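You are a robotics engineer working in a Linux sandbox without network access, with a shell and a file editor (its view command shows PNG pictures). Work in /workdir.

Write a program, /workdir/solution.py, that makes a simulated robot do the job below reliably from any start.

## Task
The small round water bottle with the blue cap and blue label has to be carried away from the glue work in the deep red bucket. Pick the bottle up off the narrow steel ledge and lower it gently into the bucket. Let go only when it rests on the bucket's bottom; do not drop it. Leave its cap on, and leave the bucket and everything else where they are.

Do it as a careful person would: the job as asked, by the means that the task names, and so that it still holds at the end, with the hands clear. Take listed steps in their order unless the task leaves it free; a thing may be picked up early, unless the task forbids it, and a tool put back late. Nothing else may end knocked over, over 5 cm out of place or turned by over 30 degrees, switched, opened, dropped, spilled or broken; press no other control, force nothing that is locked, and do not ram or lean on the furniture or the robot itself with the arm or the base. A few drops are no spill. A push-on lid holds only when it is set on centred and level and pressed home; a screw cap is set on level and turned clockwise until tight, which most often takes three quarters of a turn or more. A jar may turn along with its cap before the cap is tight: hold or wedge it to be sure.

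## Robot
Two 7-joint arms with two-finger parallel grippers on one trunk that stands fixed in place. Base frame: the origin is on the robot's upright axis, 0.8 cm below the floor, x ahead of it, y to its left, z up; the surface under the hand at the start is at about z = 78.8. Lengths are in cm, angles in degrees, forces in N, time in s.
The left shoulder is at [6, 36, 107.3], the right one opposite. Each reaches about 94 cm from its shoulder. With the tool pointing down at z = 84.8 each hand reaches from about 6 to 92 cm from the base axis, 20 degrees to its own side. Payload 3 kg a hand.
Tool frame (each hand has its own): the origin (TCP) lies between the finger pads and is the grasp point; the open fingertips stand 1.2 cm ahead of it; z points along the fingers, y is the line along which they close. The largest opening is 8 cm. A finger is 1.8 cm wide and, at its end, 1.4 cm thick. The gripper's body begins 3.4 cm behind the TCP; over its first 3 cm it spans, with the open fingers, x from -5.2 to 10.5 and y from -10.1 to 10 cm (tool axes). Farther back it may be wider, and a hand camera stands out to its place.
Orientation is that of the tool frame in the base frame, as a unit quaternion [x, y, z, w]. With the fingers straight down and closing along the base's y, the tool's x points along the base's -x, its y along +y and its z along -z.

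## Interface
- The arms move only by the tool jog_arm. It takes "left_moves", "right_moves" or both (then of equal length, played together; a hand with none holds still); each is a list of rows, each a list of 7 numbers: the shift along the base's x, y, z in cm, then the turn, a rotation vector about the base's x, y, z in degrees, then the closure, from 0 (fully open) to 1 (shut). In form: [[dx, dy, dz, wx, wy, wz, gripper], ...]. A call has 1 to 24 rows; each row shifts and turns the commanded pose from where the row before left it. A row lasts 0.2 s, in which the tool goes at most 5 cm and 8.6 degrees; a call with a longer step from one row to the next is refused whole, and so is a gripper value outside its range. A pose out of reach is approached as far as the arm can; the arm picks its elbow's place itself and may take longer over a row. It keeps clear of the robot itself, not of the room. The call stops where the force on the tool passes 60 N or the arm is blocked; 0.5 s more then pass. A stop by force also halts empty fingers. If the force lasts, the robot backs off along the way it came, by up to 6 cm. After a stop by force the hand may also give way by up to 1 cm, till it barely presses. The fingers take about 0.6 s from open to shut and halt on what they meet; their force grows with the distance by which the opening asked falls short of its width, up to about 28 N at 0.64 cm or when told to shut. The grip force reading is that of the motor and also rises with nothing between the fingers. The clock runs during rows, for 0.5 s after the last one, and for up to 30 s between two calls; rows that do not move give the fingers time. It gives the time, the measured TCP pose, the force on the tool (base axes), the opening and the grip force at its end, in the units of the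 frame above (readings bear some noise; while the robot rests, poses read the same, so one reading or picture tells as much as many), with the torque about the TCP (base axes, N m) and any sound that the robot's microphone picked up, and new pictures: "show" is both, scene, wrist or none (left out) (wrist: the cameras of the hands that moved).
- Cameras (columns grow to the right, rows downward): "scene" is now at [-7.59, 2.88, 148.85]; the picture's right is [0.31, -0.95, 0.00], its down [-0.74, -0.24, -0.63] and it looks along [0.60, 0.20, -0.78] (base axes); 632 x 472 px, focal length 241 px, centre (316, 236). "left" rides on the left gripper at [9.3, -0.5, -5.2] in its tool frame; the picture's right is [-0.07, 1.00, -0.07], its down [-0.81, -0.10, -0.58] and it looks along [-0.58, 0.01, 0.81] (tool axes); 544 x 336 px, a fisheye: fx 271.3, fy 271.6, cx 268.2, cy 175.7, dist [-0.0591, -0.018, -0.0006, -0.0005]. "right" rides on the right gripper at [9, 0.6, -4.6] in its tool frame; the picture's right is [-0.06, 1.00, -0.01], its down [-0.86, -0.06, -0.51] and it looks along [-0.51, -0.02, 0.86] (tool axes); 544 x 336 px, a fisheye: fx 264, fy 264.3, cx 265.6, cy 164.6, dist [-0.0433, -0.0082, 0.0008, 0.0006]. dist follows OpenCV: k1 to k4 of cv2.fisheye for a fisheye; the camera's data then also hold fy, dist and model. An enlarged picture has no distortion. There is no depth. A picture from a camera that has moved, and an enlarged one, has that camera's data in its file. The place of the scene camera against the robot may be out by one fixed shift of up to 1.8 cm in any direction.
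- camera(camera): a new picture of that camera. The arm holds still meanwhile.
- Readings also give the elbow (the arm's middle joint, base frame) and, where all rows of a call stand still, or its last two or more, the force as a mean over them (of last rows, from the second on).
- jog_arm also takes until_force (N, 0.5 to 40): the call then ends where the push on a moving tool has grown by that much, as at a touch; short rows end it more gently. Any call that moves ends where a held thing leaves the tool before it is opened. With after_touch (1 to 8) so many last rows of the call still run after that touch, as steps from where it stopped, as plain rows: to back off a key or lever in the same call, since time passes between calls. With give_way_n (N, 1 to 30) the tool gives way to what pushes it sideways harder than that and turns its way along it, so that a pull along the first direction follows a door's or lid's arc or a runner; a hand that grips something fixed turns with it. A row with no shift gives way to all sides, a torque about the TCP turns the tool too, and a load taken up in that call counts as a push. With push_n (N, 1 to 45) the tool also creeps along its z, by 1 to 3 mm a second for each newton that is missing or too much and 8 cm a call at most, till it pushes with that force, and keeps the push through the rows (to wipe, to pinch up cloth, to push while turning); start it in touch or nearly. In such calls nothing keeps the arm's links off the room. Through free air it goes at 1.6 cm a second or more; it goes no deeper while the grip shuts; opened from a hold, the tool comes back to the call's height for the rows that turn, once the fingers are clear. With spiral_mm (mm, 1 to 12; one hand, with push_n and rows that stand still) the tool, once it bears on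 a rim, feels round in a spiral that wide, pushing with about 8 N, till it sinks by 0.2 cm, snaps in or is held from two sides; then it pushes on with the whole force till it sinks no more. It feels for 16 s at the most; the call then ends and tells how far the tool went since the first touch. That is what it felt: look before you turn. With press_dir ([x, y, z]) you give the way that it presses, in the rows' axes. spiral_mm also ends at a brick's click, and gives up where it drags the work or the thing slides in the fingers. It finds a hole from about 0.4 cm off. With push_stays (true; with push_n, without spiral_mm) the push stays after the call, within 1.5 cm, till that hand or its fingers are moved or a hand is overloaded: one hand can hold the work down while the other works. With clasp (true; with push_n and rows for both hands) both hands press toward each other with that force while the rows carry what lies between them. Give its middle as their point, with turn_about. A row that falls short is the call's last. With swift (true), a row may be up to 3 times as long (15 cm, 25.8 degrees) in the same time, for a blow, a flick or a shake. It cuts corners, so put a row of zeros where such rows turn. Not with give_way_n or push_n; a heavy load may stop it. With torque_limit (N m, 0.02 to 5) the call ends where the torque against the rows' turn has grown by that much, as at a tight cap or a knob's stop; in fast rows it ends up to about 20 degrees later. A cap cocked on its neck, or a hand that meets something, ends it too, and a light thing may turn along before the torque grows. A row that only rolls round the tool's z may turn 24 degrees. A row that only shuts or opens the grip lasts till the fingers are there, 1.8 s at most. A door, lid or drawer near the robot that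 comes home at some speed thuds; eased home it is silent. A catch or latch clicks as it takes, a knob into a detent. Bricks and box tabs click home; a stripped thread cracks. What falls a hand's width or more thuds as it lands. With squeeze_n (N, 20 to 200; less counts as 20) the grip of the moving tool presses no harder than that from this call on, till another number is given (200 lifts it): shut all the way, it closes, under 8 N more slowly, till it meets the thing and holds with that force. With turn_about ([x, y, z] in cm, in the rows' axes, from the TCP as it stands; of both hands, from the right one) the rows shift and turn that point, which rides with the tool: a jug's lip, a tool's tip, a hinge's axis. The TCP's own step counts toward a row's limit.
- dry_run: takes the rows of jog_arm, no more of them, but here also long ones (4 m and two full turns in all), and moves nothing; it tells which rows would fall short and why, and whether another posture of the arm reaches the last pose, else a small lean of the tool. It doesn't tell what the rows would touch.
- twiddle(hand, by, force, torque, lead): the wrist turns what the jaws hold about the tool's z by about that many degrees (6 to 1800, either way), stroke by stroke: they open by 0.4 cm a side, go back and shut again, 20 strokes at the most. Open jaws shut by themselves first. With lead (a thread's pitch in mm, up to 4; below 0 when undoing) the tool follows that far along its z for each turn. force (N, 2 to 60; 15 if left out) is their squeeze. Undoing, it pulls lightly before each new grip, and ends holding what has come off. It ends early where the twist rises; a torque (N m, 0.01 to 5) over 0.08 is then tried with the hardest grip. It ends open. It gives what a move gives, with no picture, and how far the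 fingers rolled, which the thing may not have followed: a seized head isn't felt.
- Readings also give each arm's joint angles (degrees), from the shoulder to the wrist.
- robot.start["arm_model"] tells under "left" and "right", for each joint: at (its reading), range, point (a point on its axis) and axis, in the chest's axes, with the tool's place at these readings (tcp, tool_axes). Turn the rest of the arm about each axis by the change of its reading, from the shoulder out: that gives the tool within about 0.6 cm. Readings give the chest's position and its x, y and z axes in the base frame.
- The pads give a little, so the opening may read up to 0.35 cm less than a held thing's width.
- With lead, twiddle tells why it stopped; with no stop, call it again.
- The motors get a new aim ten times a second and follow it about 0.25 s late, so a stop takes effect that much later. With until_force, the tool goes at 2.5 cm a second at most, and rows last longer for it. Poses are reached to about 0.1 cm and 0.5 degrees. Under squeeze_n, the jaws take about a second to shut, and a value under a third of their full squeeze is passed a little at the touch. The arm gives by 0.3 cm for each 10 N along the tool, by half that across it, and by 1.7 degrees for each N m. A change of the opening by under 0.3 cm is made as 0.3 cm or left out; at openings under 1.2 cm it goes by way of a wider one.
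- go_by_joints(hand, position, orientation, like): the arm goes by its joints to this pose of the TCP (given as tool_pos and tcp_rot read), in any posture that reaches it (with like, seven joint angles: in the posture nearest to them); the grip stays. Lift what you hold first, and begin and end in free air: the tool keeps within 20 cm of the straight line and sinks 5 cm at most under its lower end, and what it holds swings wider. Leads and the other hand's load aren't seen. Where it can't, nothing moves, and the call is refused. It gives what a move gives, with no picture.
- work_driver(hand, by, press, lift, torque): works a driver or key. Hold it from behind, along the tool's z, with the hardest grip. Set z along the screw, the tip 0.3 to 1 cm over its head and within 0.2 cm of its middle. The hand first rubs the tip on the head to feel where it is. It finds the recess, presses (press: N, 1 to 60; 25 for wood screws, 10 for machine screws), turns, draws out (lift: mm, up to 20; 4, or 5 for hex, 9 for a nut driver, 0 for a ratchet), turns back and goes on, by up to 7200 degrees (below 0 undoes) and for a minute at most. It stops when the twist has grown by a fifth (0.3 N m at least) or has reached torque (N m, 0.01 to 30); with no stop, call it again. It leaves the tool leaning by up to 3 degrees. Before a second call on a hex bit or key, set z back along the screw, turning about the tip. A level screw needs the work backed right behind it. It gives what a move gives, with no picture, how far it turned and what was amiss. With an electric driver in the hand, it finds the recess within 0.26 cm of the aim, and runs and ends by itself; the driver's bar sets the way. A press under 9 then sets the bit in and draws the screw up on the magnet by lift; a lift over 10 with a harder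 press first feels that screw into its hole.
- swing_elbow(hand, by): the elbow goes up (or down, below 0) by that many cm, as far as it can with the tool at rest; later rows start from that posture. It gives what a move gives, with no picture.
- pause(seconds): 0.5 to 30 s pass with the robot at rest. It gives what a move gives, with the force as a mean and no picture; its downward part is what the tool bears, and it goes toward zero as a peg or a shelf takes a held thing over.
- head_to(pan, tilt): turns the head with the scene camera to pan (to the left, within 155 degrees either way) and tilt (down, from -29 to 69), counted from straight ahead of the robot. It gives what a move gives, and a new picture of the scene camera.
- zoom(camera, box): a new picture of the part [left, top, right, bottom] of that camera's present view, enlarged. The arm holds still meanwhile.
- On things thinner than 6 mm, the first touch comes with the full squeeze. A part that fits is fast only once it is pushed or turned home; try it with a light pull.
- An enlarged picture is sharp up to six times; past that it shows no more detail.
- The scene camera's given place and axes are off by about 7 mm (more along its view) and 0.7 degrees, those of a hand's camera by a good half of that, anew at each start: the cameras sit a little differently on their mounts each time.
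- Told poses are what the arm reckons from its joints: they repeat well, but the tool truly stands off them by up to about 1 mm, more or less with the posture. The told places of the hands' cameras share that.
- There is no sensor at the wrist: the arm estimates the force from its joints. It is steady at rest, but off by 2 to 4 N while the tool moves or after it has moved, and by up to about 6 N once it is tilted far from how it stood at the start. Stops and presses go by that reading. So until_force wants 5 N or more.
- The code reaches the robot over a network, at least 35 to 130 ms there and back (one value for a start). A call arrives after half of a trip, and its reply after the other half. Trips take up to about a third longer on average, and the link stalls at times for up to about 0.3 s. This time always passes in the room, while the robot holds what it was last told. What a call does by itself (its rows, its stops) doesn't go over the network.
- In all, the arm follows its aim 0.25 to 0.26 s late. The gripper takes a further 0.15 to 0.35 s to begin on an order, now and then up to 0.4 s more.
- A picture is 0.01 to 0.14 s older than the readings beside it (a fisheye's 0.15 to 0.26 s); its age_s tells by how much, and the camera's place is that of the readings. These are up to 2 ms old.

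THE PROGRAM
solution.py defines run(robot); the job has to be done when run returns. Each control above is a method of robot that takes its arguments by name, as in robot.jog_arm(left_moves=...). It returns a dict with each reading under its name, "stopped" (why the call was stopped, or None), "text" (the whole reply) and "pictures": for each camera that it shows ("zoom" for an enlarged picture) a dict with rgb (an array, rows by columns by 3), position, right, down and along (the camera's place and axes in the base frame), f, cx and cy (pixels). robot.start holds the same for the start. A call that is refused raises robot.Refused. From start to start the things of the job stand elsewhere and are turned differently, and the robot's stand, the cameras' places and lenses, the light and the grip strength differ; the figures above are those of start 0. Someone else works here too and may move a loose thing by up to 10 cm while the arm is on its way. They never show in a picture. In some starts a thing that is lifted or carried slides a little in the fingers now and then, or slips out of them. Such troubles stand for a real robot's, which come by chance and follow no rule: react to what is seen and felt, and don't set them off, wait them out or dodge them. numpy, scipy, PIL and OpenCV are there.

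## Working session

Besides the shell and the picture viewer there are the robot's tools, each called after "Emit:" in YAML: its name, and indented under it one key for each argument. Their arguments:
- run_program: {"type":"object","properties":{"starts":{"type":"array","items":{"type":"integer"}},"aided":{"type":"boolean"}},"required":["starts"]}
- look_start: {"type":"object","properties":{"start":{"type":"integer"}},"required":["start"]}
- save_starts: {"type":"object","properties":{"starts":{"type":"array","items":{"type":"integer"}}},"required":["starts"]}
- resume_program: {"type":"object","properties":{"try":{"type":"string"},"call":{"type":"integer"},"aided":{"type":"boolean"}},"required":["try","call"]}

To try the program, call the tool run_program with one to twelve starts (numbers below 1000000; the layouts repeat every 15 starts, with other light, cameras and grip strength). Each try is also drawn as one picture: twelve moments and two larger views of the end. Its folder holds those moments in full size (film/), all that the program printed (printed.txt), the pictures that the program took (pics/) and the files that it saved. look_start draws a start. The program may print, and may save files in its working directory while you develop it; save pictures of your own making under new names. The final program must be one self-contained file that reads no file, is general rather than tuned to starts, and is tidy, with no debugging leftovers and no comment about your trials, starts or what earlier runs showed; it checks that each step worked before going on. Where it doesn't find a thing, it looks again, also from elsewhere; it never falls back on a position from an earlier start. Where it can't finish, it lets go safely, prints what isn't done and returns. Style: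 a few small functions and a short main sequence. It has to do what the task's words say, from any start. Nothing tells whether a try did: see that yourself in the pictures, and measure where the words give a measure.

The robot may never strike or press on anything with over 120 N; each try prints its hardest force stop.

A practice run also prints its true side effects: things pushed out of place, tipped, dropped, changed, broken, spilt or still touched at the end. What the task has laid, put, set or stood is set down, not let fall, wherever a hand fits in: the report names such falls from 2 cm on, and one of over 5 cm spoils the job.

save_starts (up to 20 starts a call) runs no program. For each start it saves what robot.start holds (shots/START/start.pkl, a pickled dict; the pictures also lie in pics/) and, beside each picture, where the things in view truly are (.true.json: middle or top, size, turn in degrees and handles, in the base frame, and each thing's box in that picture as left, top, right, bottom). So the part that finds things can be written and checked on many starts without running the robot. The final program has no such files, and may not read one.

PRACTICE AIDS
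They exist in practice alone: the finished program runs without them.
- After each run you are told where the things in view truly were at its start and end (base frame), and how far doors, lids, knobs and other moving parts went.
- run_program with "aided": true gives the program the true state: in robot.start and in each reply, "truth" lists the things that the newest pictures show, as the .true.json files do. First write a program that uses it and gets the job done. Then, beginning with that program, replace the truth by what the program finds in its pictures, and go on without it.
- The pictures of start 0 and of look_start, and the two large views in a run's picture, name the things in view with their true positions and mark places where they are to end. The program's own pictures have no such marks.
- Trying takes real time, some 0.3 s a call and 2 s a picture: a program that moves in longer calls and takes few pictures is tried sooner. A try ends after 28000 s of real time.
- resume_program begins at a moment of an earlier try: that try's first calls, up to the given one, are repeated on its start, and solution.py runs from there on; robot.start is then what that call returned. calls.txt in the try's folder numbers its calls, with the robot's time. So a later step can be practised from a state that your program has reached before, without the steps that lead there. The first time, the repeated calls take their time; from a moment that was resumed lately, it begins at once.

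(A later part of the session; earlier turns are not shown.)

View /workdir/m0.png

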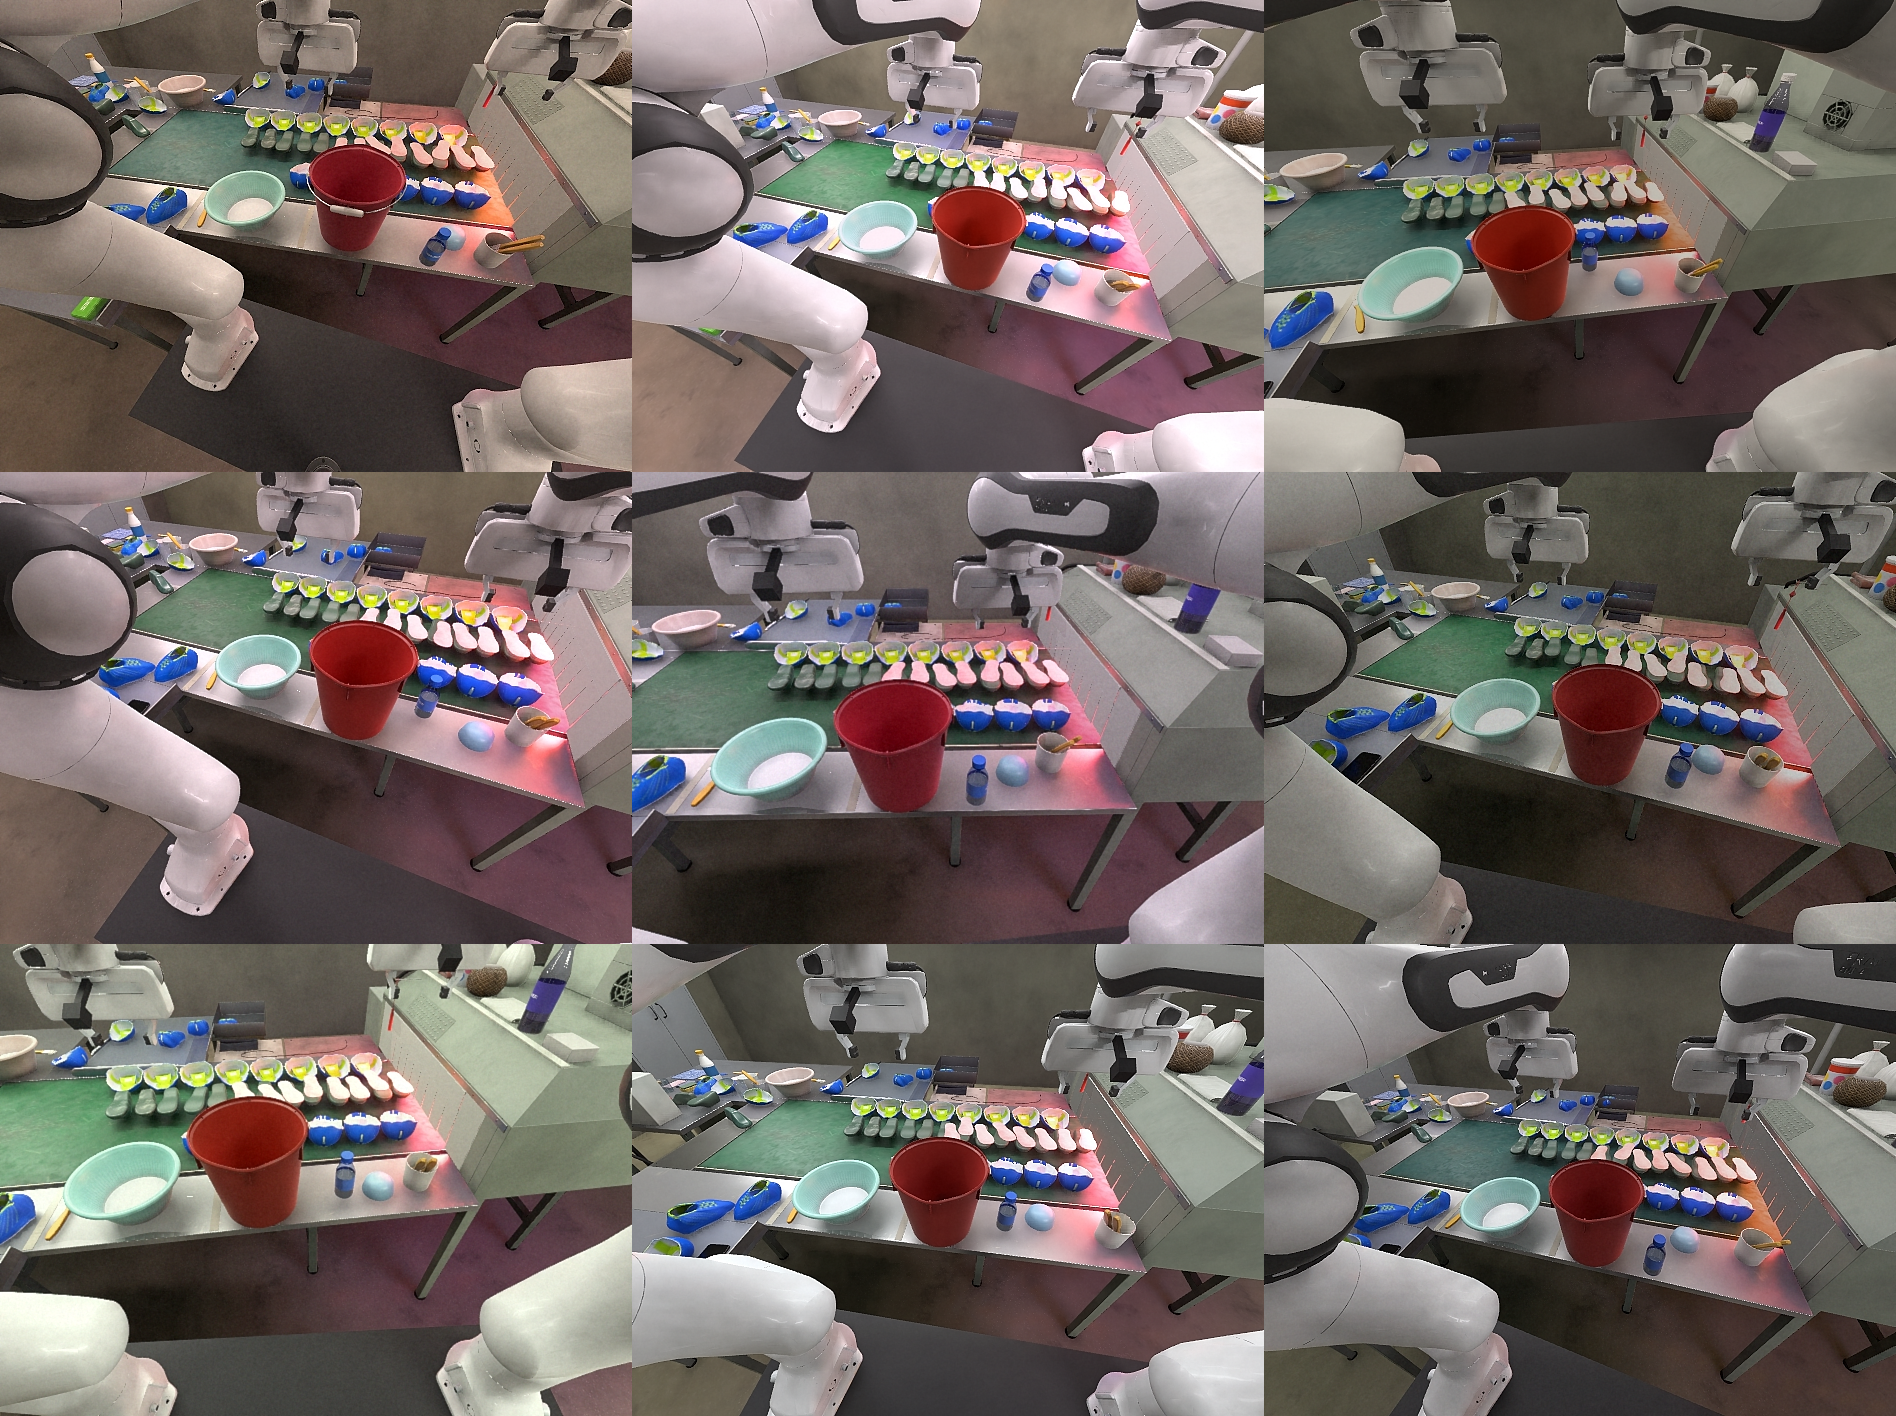

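View /workdir/m1.png

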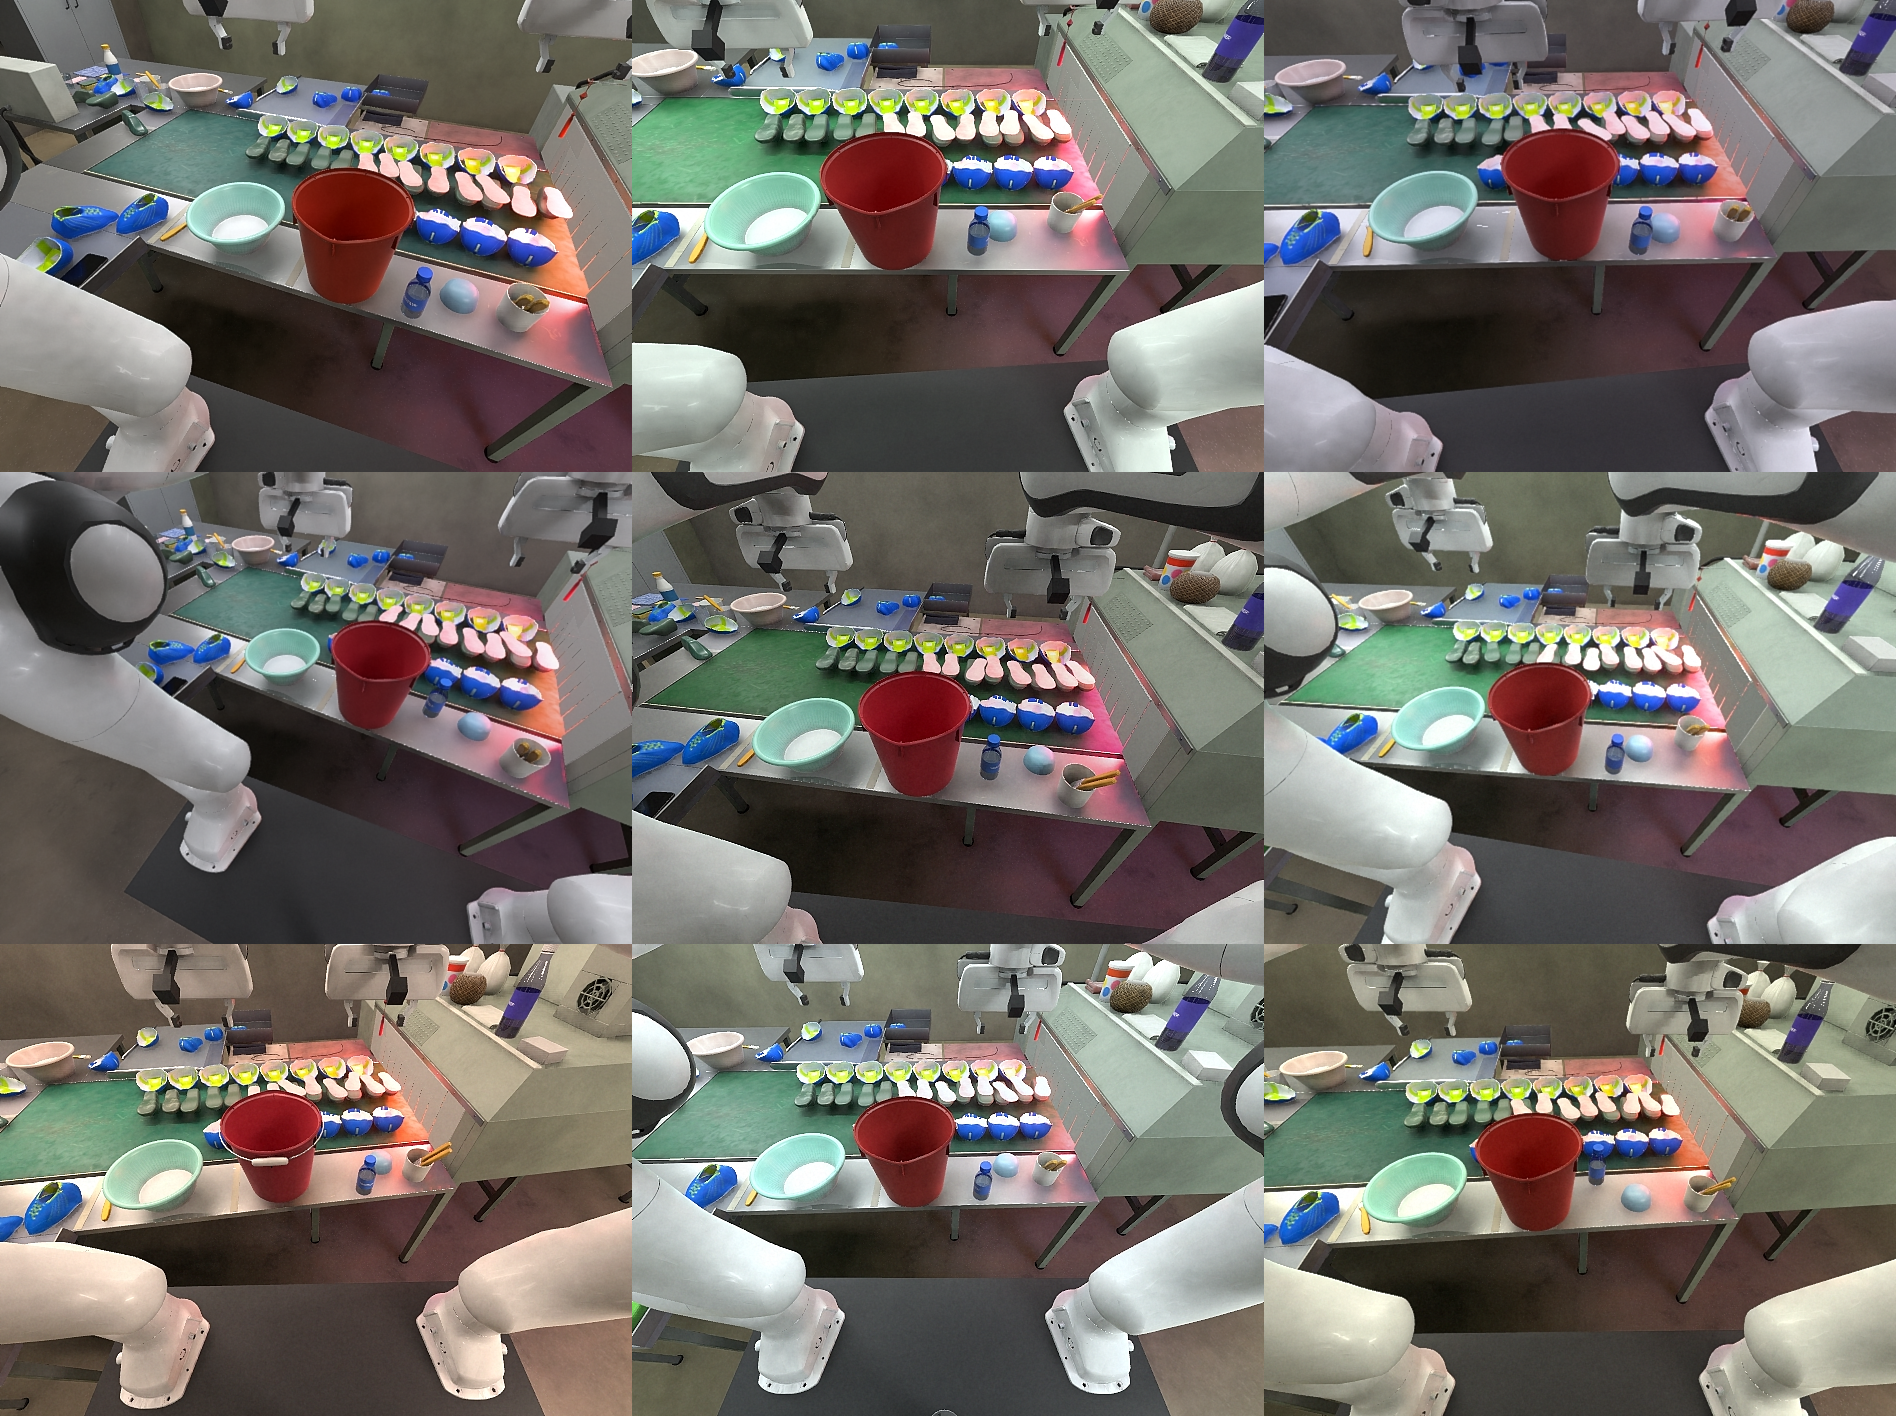

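```bash
cd /workdir; cat > solution.py <<'E'
import numpy as np, pickle
from scipy.spatial.transform import Rotation as R
def proj(p,P):
    d=np.array(P)-p['position']; z=d@p['along']
    return p['cx']+p['f']*(d@p['right'])/z, p['cy']+p['f']*(d@p['down'])/z
def run(robot):
    st=robot.start
    print(st.get('truth'))
    T={t['name']:t for t in st['truth']} if isinstance(st['truth'],list) else None
    b=np.array(T['small water bottle']['centre']);k=np.array(T['red bucket']['centre'])
    p=st['pictures']['scene']
    u,v=proj(p,b); z=robot.zoom(camera='scene',box=[int(u-40),int(v-30),int(u+40),int(v+30)])
    print({a:(c if a!='rgb' else c.shape) for a,c in z['pictures']['zoom'].items()}, z.keys())
    u,v=proj(p,k); robot.zoom(camera='scene',box=[int(u-80),int(v-60),int(u+80),int(v+60)])
    cur=[st]
    def move(hand,pos,yaw,g=0,show='none',**kw):
        s=cur[0]
        d=np.array(pos)-s[hand+'_tool_pos']
        w=((R.from_euler('z',yaw,degrees=True)*R.from_quat([0,1,0,0]))*R.from_quat(s[hand+'_tcp_rot']).inv()).as_rotvec(degrees=True)
        n=int(max(np.linalg.norm(d)/3,np.linalg.norm(w)/8))+1
        a={hand+'_moves':[[*(d/n),*(w/n),g]]*n}
        if show!='none': a['show']=show
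        cur[0]=robot.jog_arm(**a,**kw); print(cur[0]['text']); return cur[0]
    move('left',[40,45,130],0)
    move('right',[b[0],b[1],118],0,show='both')
    move('right',[b[0],b[1],118],90,show='both')
    r=robot.head_to(pan=-15,tilt=35)
    p=r['pictures']['scene']
    u,v=proj(p,[b[0],b[1],127]); robot.zoom(camera='scene',box=[int(u-100),int(v-75),int(u+100),int(v+75)])
    move('right',[b[0],b[1],118],0)
    robot.zoom(camera='scene',box=[int(u-100),int(v-75),int(u+100),int(v+75)])
    move('right',[b[0],b[1],118],90)
    move('right',[b[0],b[1],118],179)
    robot.zoom(camera='scene',box=[int(u-100),int(v-75),int(u+100),int(v+75)])
    move('right',[b[0],b[1],118],90)
    move('right',[b[0],b[1],100],90,show='both')
    z=robot.zoom(camera='right',box=[150,80,380,260])
    print({a:(c if a!='rgb' else c.shape) for a,c in z['pictures']['zoom'].items()})
E
```

```text
(no output)
```

Emit:
run_program:
  starts: [0]
  aided: true

```text
start 0: the program ran to its end; ended at 24 s after 15 calls; force stops 0; side effects: none; picture: runs/002_start0/film.png
truly, at the start (base frame, cm): small water bottle middle [46.2, -17.9, 86.2], turned -91.0 degrees; red bucket middle [51.5, 10.9, 92.0], turned -87.0 degrees; red bucket handle middle [38.3, 10.3, 102.6], turned to 93.0 degrees (shut 93.0, open -93.0); screw cap middle [46.2, -17.9, 93.1], turned -91.0 degrees; brush in the cup middle [53.5, -39.8, 87.1], turned 65.0 degrees; brush in the cup middle [50.8, -38.8, 87.0], turned 66.0 degrees; small white box middle [64.4, -64.5, 117.4], turned 106.0 degrees
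truly, at the end (base frame, cm): small water bottle middle [46.2, -17.9, 86.2], turned -91.0 degrees; red bucket middle [51.5, 10.9, 92.0], turned -87.0 degrees; screw cap middle [46.2, -17.9, 93.1], turned -91.0 degrees; small blue bowl middle [57.8, -25.3, 81.3], turned 107.0 degrees; brush in the cup middle [50.8, -38.8, 87.0], turned 66.0 degrees; brush in the cup middle [53.5, -39.8, 87.1], turned 65.0 degrees; brush cup middle [53.1, -36.9, 83.0], turned 157.0 degrees; red bucket handle middle [38.3, 10.3, 102.6], turned to 93.0 degrees (shut 93.0, open -93.0); glued upper middle [79.9, -19.3, 80.3]; glued upper middle [78.4, -5.9, 80.3]; ninth entry curtain strip middle [75.0, -46.8, 88.3], turned to -0.0 degrees (shut 0.0, open 60.0); glued upper middle [81.6, -32.8, 80.3]; glued upper middle [76.8, 7.5, 80.3]
truly, parts that move: red bucket handle turns from 93 (shut) to -93 (open) degrees: 93 at the start, 93 to 93 on the way, 93 at the end; ninth entry curtain strip turns from 0 (shut) to 60 (open) degrees: -0 at the start, -0 to -0 on the way, -0 at the end
.7, -0.4]
left_torque: [-0.04, 0.25, -0.14]
left_finger_gap: 8.0
left_finger_force: 0.0
left_joint angles: [-1.1, -34.7, -8.9, 117.3, -5.1, 97.0, -9.0]
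left_elbow: [-5.29, 37.1, 137.91]
right_tool_pos: [46.19, -17.85, 117.95]
right_tcp_rot: [1.0, -0.006, 0.001, -0.002]
right_ft_force: [0.8, 1.5, -0.3]
right_torque: [-0.11, 0.0, 0.02]
right_finger_gap: 8.0
right_finger_force: 0.1
right_joint angles: [39.4, -22.4, -12.9, 125.4, -4.9, 76.4, -150.7]
right_elbow: [3.61, -40.29, 139.59]
right joints allow a turn about the tool's z of: [280.0, -60.0]
chest position: [0.01, -0.0, 107.3]
chest axes: [[1.0, 0.0, 0.0], [0.0, 1.0, 0.0], [0.0, 0.0, 1.0]]
head pan, tilt: [-14.9, 35.1]
t: 21.6
left_tool_pos: [39.94, 45.0, 130.04]
left_tcp_rot: [0.0, 1.0, 0.0, 0.0]
left_ft_force: [0.8, -1.7, -0.3]
left_torque: [-0.02, 0.24, -0.12]
left_finger_gap: 8.0
left_finger_force: 0.1
left_joint angles: [-1.1, -34.7, -8.9, 117.3, -5.1, 97.0, -9.0]
left_elbow: [-5.29, 37.1, 137.91]
right_tool_pos: [46.2, -17.87, 117.91]
right_tcp_rot: [-0.703, 0.711, 0.0, 0.001]
right_ft_force: [0.3, 1.0, -0.6]
right_torque: [-0.24, 0.13, 0.09]
right_finger_gap: 8.0
right_finger_force: 0.0
right_joint angles: [25.4, -21.7, -1.0, 125.4, -0.3, 76.1, -64.8]
right_elbow: [2.41, -37.79, 139.71]
right joints allow a turn about the tool's z of: [190.0, -150.0]
chest position: [-0.0, -0.0, 107.3]
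chest axes: [[1.0, 0.0, 0.0], [0.0, 1.0, 0.0], [0.0, 0.0, 1.0]]
head pan, tilt: [-14.9, 35.1]
t: 23.4
left_tool_pos: [39.93, 45.0, 130.04]
left_tcp_rot: [0.0, 1.0, 0.0, 0.0]
left_ft_force: [1.0, -1.0, -1.0]
left_torque: [-0.01, 0.27, -0.14]
left_finger_gap: 8.0
left_finger_force: 0.0
left_joint angles: [-1.1, -34.7, -8.9, 117.3, -5.1, 97.0, -9.0]
left_elbow: [-5.29, 37.1, 137.91]
right_tool_pos: [46.2, -17.87, 100.11]
right_tcp_rot: [0.711, -0.703, 0.0, 0.0]
right_ft_force: [0.3, -0.5, -0.8]
right_torque: [-0.1, -0.01, 0.05]
right_finger_gap: 8.0
right_finger_force: 0.0
right_joint angles: [25.3, -12.9, -1.0, 144.1, -0.3, 48.8, -66.1]
right_elbow: [6.99, -35.7, 139.9]
right joints allow a turn about the tool's z of: [190.0, -150.0]
chest position: [-0.01, -0.0, 107.3]
chest axes: [[1.0, 0.0, 0.0001], [0.0, 1.0, 0.0], [-0.0001, 0.0, 1.0]]
head pan, tilt: [-14.9, 35.1]
{'position': array([ 45.58, -26.86, 104.77]), 'right': array([-0.9986,  0.0504,  0.0151]), 'down': array([0.0511, 0.858 , 0.5111]), 'along': array([ 0.0128,  0.5112, -0.8594]), 'f': 545.7, 'cx': 273.6, 'cy': 257.8, 'age_s': 0.198, 'rgb': (544, 544, 3)}
```

```bash
cd /workdir; ls runs/002_start0 runs/002_start0/pics; head -c 2500 runs/002_start0/printed.txt; cat runs/002_start0/calls.txt | cut -c1-200
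cat > mont.py <<'E'
import sys
from PIL import Image, ImageDraw
out=sys.argv[1]; n=int(sys.argv[2]); fs=sys.argv[3:]
ims=[Image.open(f).convert('RGB') for f in fs]
w=max(i.width for i in ims);h=max(i.height for i in ims)
W=Image.new('RGB',(w*n,h*((len(ims)+n-1)//n)))
for k,i in enumerate(ims):
    ImageDraw.Draw(i).text((3,3),fs[k][-36:],fill=(255,255,0))
    W.paste(i,((k%n)*w,(k//n)*h))
W.save(out)
E
python3 mont.py m0.png 3 runs/002_start0/pics/*zoom*.png
```

```text
runs/002_start0:
calls.txt
film
film.png
pics
printed.txt
solution.py

runs/002_start0/pics:
000_left.json
000_left.png
000_right.json
000_right.png
000_scene.json
000_scene.png
001_zoom.json
001_zoom.png
002_zoom.json
002_zoom.png
004_right.json
004_right.png
004_scene.json
004_scene.png
005_right.json
005_right.png
005_scene.json
005_scene.png
006_scene.json
006_scene.png
007_zoom.json
007_zoom.png
009_zoom.json
009_zoom.png
013_zoom.json
013_zoom.png
016_right.json
016_right.png
016_scene.json
016_scene.png
017_zoom.json
017_zoom.png
[{'name': 'small water bottle', 'centre': [46.2, -17.9, 86.2], 'size': [5.6, 5.6, 14.8], 'yaw': -91.0, 'tilt': 0, 'foot_top_z': [78.8, 93.6]}, {'name': 'red bucket', 'centre': [51.5, 10.9, 92.0], 'size': [28.0, 27.6, 26.5], 'yaw': -87.0, 'tilt': 0, 'foot_top_z': [78.8, 105.3]}, {'name': 'red bucket handle', 'centre': [38.3, 10.3, 102.6], 'handles': [[37.0, 10.2, 102.5]], 'moves': 'turns', 'axis': [0.05, -1.0, 0.0], 'pivot': [51.5, 10.9, 103.3], 'now': 93.0, 'shut_open': [93.0, -93.0]}, {'name': 'screw cap', 'centre': [46.2, -17.9, 93.1], 'size': [3.4, 3.4, 1.6], 'yaw': -91.0, 'tilt': 0, 'foot_top_z': [92.3, 93.9]}, {'name': 'brush in the cup', 'centre': [53.5, -39.8, 87.1], 'size': [17.7, 2.8, 1.2], 'yaw': 65.0, 'tilt': 60, 'foot_top_z': [79.1, 95.0]}, {'name': 'brush in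 the cup', 'centre': [50.8, -38.8, 87.0], 'size': [17.7, 2.8, 1.2], 'yaw': 66.0, 'tilt': 58, 'foot_top_z': [79.1, 94.9]}, {'name': 'small white box', 'centre': [64.4, -64.5, 117.4], 'size': [6.6, 9.4, 3.3], 'yaw': 106.0, 'tilt': 0, 'foot_top_z': [115.8, 119.1]}]
{'position': array([ -7.59,   2.88, 148.85]), 'right': array([ 0.3105, -0.9506,  0.    ]), 'down': array([-0.7379, -0.2411, -0.6304]), 'along': array([ 0.5992,  0.1958, -0.7763]), 'f': 1895.8, 'cx': -580.8, 'cy': 118.0, 'age_s': 0.044, 'rgb': (472, 632, 3)} dict_keys(['stopped', 'text', '7.87 times; it has an f, cx and cy of its own', 'truth', 'pictures'])
t: 2.4
left_tool_pos: [39.93, 45.03, 130.06]
left_tcp_rot: [0.001, 1.0, -0.001, 0.001]
left_ft_force: [-0.8, -0.7, -0.6]
left_torque: [0.11, 0.14, -0.09]
left_finger_gap: 8.0
left_finger_force: 0.0
left_joint angles: [-1.0, -34.7, -9.0, 117.4, -5.0, 97.0, -9.1]
left_elbow: [-5.29, 37.1, 137.91]
right_tool_pos: [59.06, -21.08, 127.15]
right_tcp_rot: [0.0, 1.0, 0.0, 0.0]
right_ft_force: [0.4, -0.1, 0.4]
right_torque: [-0.01, 0.12, 0.07]
right_finger_gap: 8.0
right_finger_force: 0.0
right_joint angles: [10.6, -0.3, 5.1, 89.4, 0.0, 91.0, 15.7]
right_elbow: [13.79, -33.8, 138.9]
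left joints allow a turn about the tool's z of: [310.0, -220.0]
chest position: [0.01, -0.01, 107.3]
chest axes: [[1.0, 0.0, -0.0001], [0.0, 1.0, 0.0001], [0.0001, -0.0001, 1.0]]
head pan, tilt: [18.1, 50.9]
t: 4.3
left_tool_pos: [39.96, 45.01, 130.03]
left_tcp_rot: [0.0, 1.0, 0.0, 0.0]
left_ft_force: [0.8, -2.4, -0.1]
left_torque: [0.29, 0.23, -0.06]
left_finger_gap: 8.0
left_finger_force: 0.1
left_joint angles: [-1.1, -34.6, -8.9, 117.3, -5.1, 97.0, -9.0]
left_elbow: [-5.29, 37.1, 137.91]
right_tool_pos: [46.1 0.1 s zoom
2 0.2 s zoom
3 2.4 s jog_arm
4 4.3 s jog_arm
5 7.3 s jog_arm
6 8.8 s head_to
7 9.1 s zoom
8 12.1 s jog_arm
9 12.2 s zoom
10 15.3 s jog_arm
11 18.4 s jog_arm
12 18.6 s zoom
13 21.6 s jog_arm
14 23.4 s jog_arm
15 23.6 s zoom
```

View /workdir/m0.png

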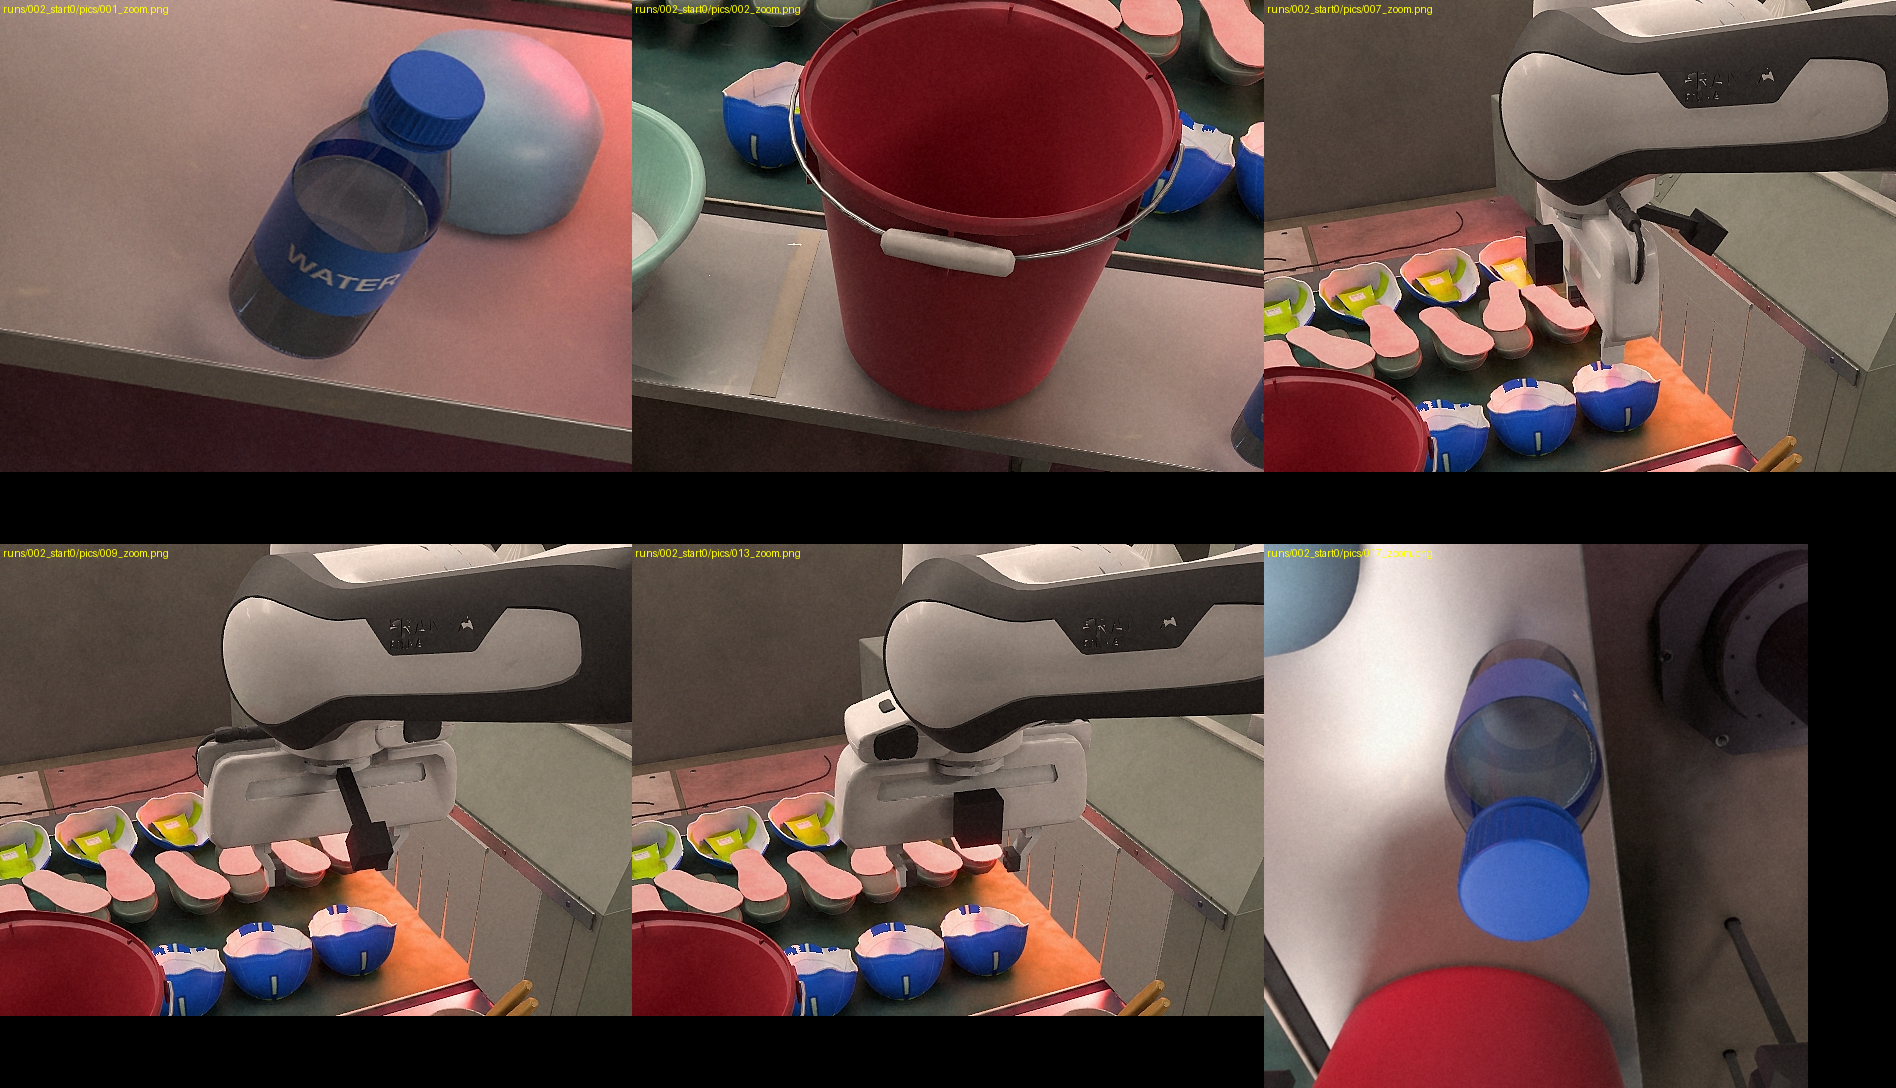

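```bash
cd /workdir; cat > solution.py <<'E'
import numpy as np, pickle
from scipy.spatial.transform import Rotation as R
def run(robot):
    st=robot.start
    T={t['name']:t for t in st['truth']}
    b=np.array(T['small water bottle']['centre']);k=np.array(T['red bucket']['centre'])
    z0=T['small water bottle']['foot_top_z'][0]
    cur=[st]
    def move(hand,pos,yaw,g=0,show='none',step=3,**kw):
        s=cur[0]
        d=np.array(pos)-s[hand+'_tool_pos']
        w=((R.from_euler('z',yaw,degrees=True)*R.from_quat([0,1,0,0]))*R.from_quat(s[hand+'_tcp_rot']).inv()).as_rotvec(degrees=True)
        n=min(24,int(max(np.linalg.norm(d)/step,np.linalg.norm(w)/8))+1)
        a={hand+'_moves':[[*(d/n),*(w/n),g]]*n}
        if show!='none': a['show']=show
        r=cur[0]=robot.jog_arm(**a,**kw); print(r['t'],r[hand+'_tool_pos'],r[hand+'_ft_force'],r['stopped']); return r
    def bucket(r):
        t=[t for t in r['truth'] if t['name']=='red bucket'][0]
        print('   bucket',t['centre'],t['yaw'],t['tilt'],'tcp-bucket',np.round(np.array(r['right_tool_pos'][:2])-t['centre'][:2],2))
        return np.array(t['centre'])
    move('left',[35,50,130],0)
    move('right',[k[0]-9,k[1],z0+44],0,show='both')
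    move('right',[k[0],k[1]-9,z0+44],90,show='both')
    move('right',[k[0],k[1]-0,z0+34],90,show='both')
    bucket(move('right',[k[0],k[1]+0.5,z0+26],90,show='both'))
    bucket(move('right',[k[0],k[1]+0.5,z0+15],90,show='both',step=1))
    for a in [0,180,90,270,45,225,135,315]:
        d=np.array([np.cos(np.radians(a)),np.sin(np.radians(a))])*2.5
        print('dir',a)
        k=bucket(move('right',[k[0]+d[0],k[1]+0.5+d[1],z0+15],90,show='wrist',step=.3))
        k=bucket(move('right',[k[0],k[1]+0.5,z0+15],90,step=.5,show='wrist'))
    move('right',[k[0],k[1]+0.5,z0+34],90,show='both')
E
```

```text
(no output)
```

Emit:
run_program:
  starts: [1]
  aided: true

```text
start 1: the program ran to its end; ended at 50 s after 23 calls; force stops 0; side effects: none; picture: runs/003_start1/film.png
truly, at the start (base frame, cm): small water bottle middle [43.1, -12.1, 85.9], turned -165.0 degrees; red bucket middle [48.1, 11.3, 91.7], turned 92.0 degrees; red bucket handle middle [61.4, 11.7, 102.3], turned to 93.0 degrees (shut 93.0, open -93.0); screw cap middle [43.1, -12.1, 92.8], turned -165.0 degrees
truly, at the end (base frame, cm): small water bottle middle [43.1, -12.1, 85.9], turned -165.0 degrees; red bucket middle [47.9, 11.0, 91.7], turned 92.0 degrees; red bucket handle middle [61.2, 11.5, 102.3], turned to 93.0 degrees (shut 93.0, open -93.0); screw cap middle [43.1, -12.1, 92.8], turned -165.0 degrees; glued upper middle [74.9, 17.4, 80.0]; glued upper middle [75.4, 3.1, 80.0]
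truly, parts that move: red bucket handle turns from 93 (shut) to -93 (open) degrees: 93 at the start, 93 to 93 on the way, 93 at the end
2.6 [35.01, 50.05, 130.02] [1.8, -0.6, -2.1] None
5.2 [39.09, 11.35, 122.47] [1.0, -0.6, 1.2] None
8.4 [48.14, 2.3, 122.48] [-0.4, -1.1, -0.1] None
10.1 [48.08, 11.29, 112.55] [0.1, -0.3, 1.4] None
11.4 [48.07, 11.82, 104.45] [0.7, -0.4, 1.4] None
   bucket [48.1, 11.3, 91.7] 92.0 0 tcp-bucket [-0.03  0.52]
14.2 [48.08, 11.82, 93.45] [0.3, -1.8, 0.9] None
   bucket [48.1, 11.3, 91.7] 92.0 0 tcp-bucket [-0.02  0.52]
dir 0
16.8 [50.59, 11.76, 93.54] [0.2, -0.4, 0.9] None
   bucket [48.5, 11.3, 91.7] 92.0 0 tcp-bucket [2.09 0.46]
18.4 [48.51, 11.92, 93.46] [0.5, -1.3, 1.1] None
   bucket [48.5, 11.3, 91.7] 92.0 0 tcp-bucket [0.01 0.62]
dir 180
20.9 [45.99, 11.78, 93.51] [0.7, -1.7, -0.2] None
   bucket [48.2, 11.3, 91.7] 92.0 0 tcp-bucket [-2.21  0.48]
22.6 [48.17, 11.74, 93.5] [-0.9, -0.4, 0.0] None
   bucket [48.1, 11.3, 91.7] 92.0 0 tcp-bucket [0.07 0.44]
dir 90
25.0 [48.1, 14.3, 93.45] [-0.1, -1.5, 2.8] None
   bucket [48.1, 11.3, 91.7] 92.0 0 tcp-bucket [0. 3.]
26.9 [48.14, 11.8, 93.54] [0.5, -1.1, 1.4] None
   bucket [48.1, 11.3, 91.7] 92.0 0 tcp-bucket [0.04 0.5 ]
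dir 270
29.3 [48.07, 9.26, 93.57] [-1.4, -1.2, 0.3] None
   bucket [48.0, 10.8, 91.7] 93.0 0 tcp-bucket [ 0.07 -1.54]
30.9 [48.04, 11.28, 93.44] [-0.7, -0.8, 0.1] None
   bucket [48.0, 10.8, 91.7] 93.0 0 tcp-bucket [0.04 0.48]
dir 45
33.4 [49.74, 13.06, 93.62] [-0.4, -1.6, 1.0] None
   bucket [48.1, 10.9, 91.7] 93.0 0 tcp-bucket [1.64 2.16]
35.0 [48.1, 11.46, 93.51] [-0.5, -0.2, 1.0] None
   bucket [48.1, 10.9, 91.7] 93.0 0 tcp-bucket [0.   0.56]
dir 225
37.5 [46.32, 9.64, 93.52] [1.6, -0.3, 0.8] None
   bucket [48.1, 10.9, 91.7] 93.0 0 tcp-bucket [-1.78 -1.26]
39.3 [48.13, 11.38, 93.47] [-0.7, -1.4, 1.1] None
   bucket [48.1, 10.9, 91.7] 93.0 0 tcp-bucket [0.03 0.48]
dir 135
41.9 [46.32, 13.21, 93.53] [0.1, -1.3, 0.8] None
   bucket [47.9, 11.0, 91.7] 92.0 0 tcp-bucket [-1.58  2.21]
43.6 [47.97, 11.5, 93.5] [-1.1, -1.6, 0.3] None
   bucket [47.9, 11.0, 91.7] 92.0 0 tcp-bucket [0.07 0.5 ]
dir 315
46.0 [49.55, 9.68, 93.44] [-1.3, -1.6, 0.8] None
   bucket [47.9, 11.0, 91.7] 92.0 0 tcp-bucket [ 1.65 -1.32]
47.7 [47.94, 11.51, 93.5] [-0.5, -1.9, 1.4] None
   bucket [47.9, 11.0, 91.7] 92.0 0 tcp-bucket [0.04 0.51]
49.8 [47.85, 11.48, 112.44] [1.4, -1.4, -0.2] None
```

```bash
cd /workdir; ls runs/003_start1/pics | tr '\n' ' '; python3 mont.py m0.png 3 runs/002_start0/pics/0{04,05,16}_right.png $(ls runs/003_start1/pics/*_right.png | sed -n 2,6p) $(ls runs/003_start1/pics/*_scene.png | sed -n '3,6p')
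```

```text
000_left.json 000_left.png 000_right.json 000_right.png 000_scene.json 000_scene.png 002_right.json 002_right.png 002_scene.json 002_scene.png 003_right.json 003_right.png 003_scene.json 003_scene.png 004_right.json 004_right.png 004_scene.json 004_scene.png 005_right.json 005_right.png 005_scene.json 005_scene.png 006_right.json 006_right.png 006_scene.json 006_scene.png 007_right.json 007_right.png 008_right.json 008_right.png 009_right.json 009_right.png 011_right.json 011_right.png 012_right.json 012_right.png 013_right.json 013_right.png 015_right.json 015_right.png 016_right.json 016_right.png 017_right.json 017_right.png 019_right.json 019_right.png 020_right.json 020_right.png 021_right.json 021_right.png 023_right.json 023_right.png 024_right.json 024_right.png 025_right.json 025_right.png 027_right.json 027_right.png 028_right.json 028_right.png 028_scene.json 028_scene.png 
```

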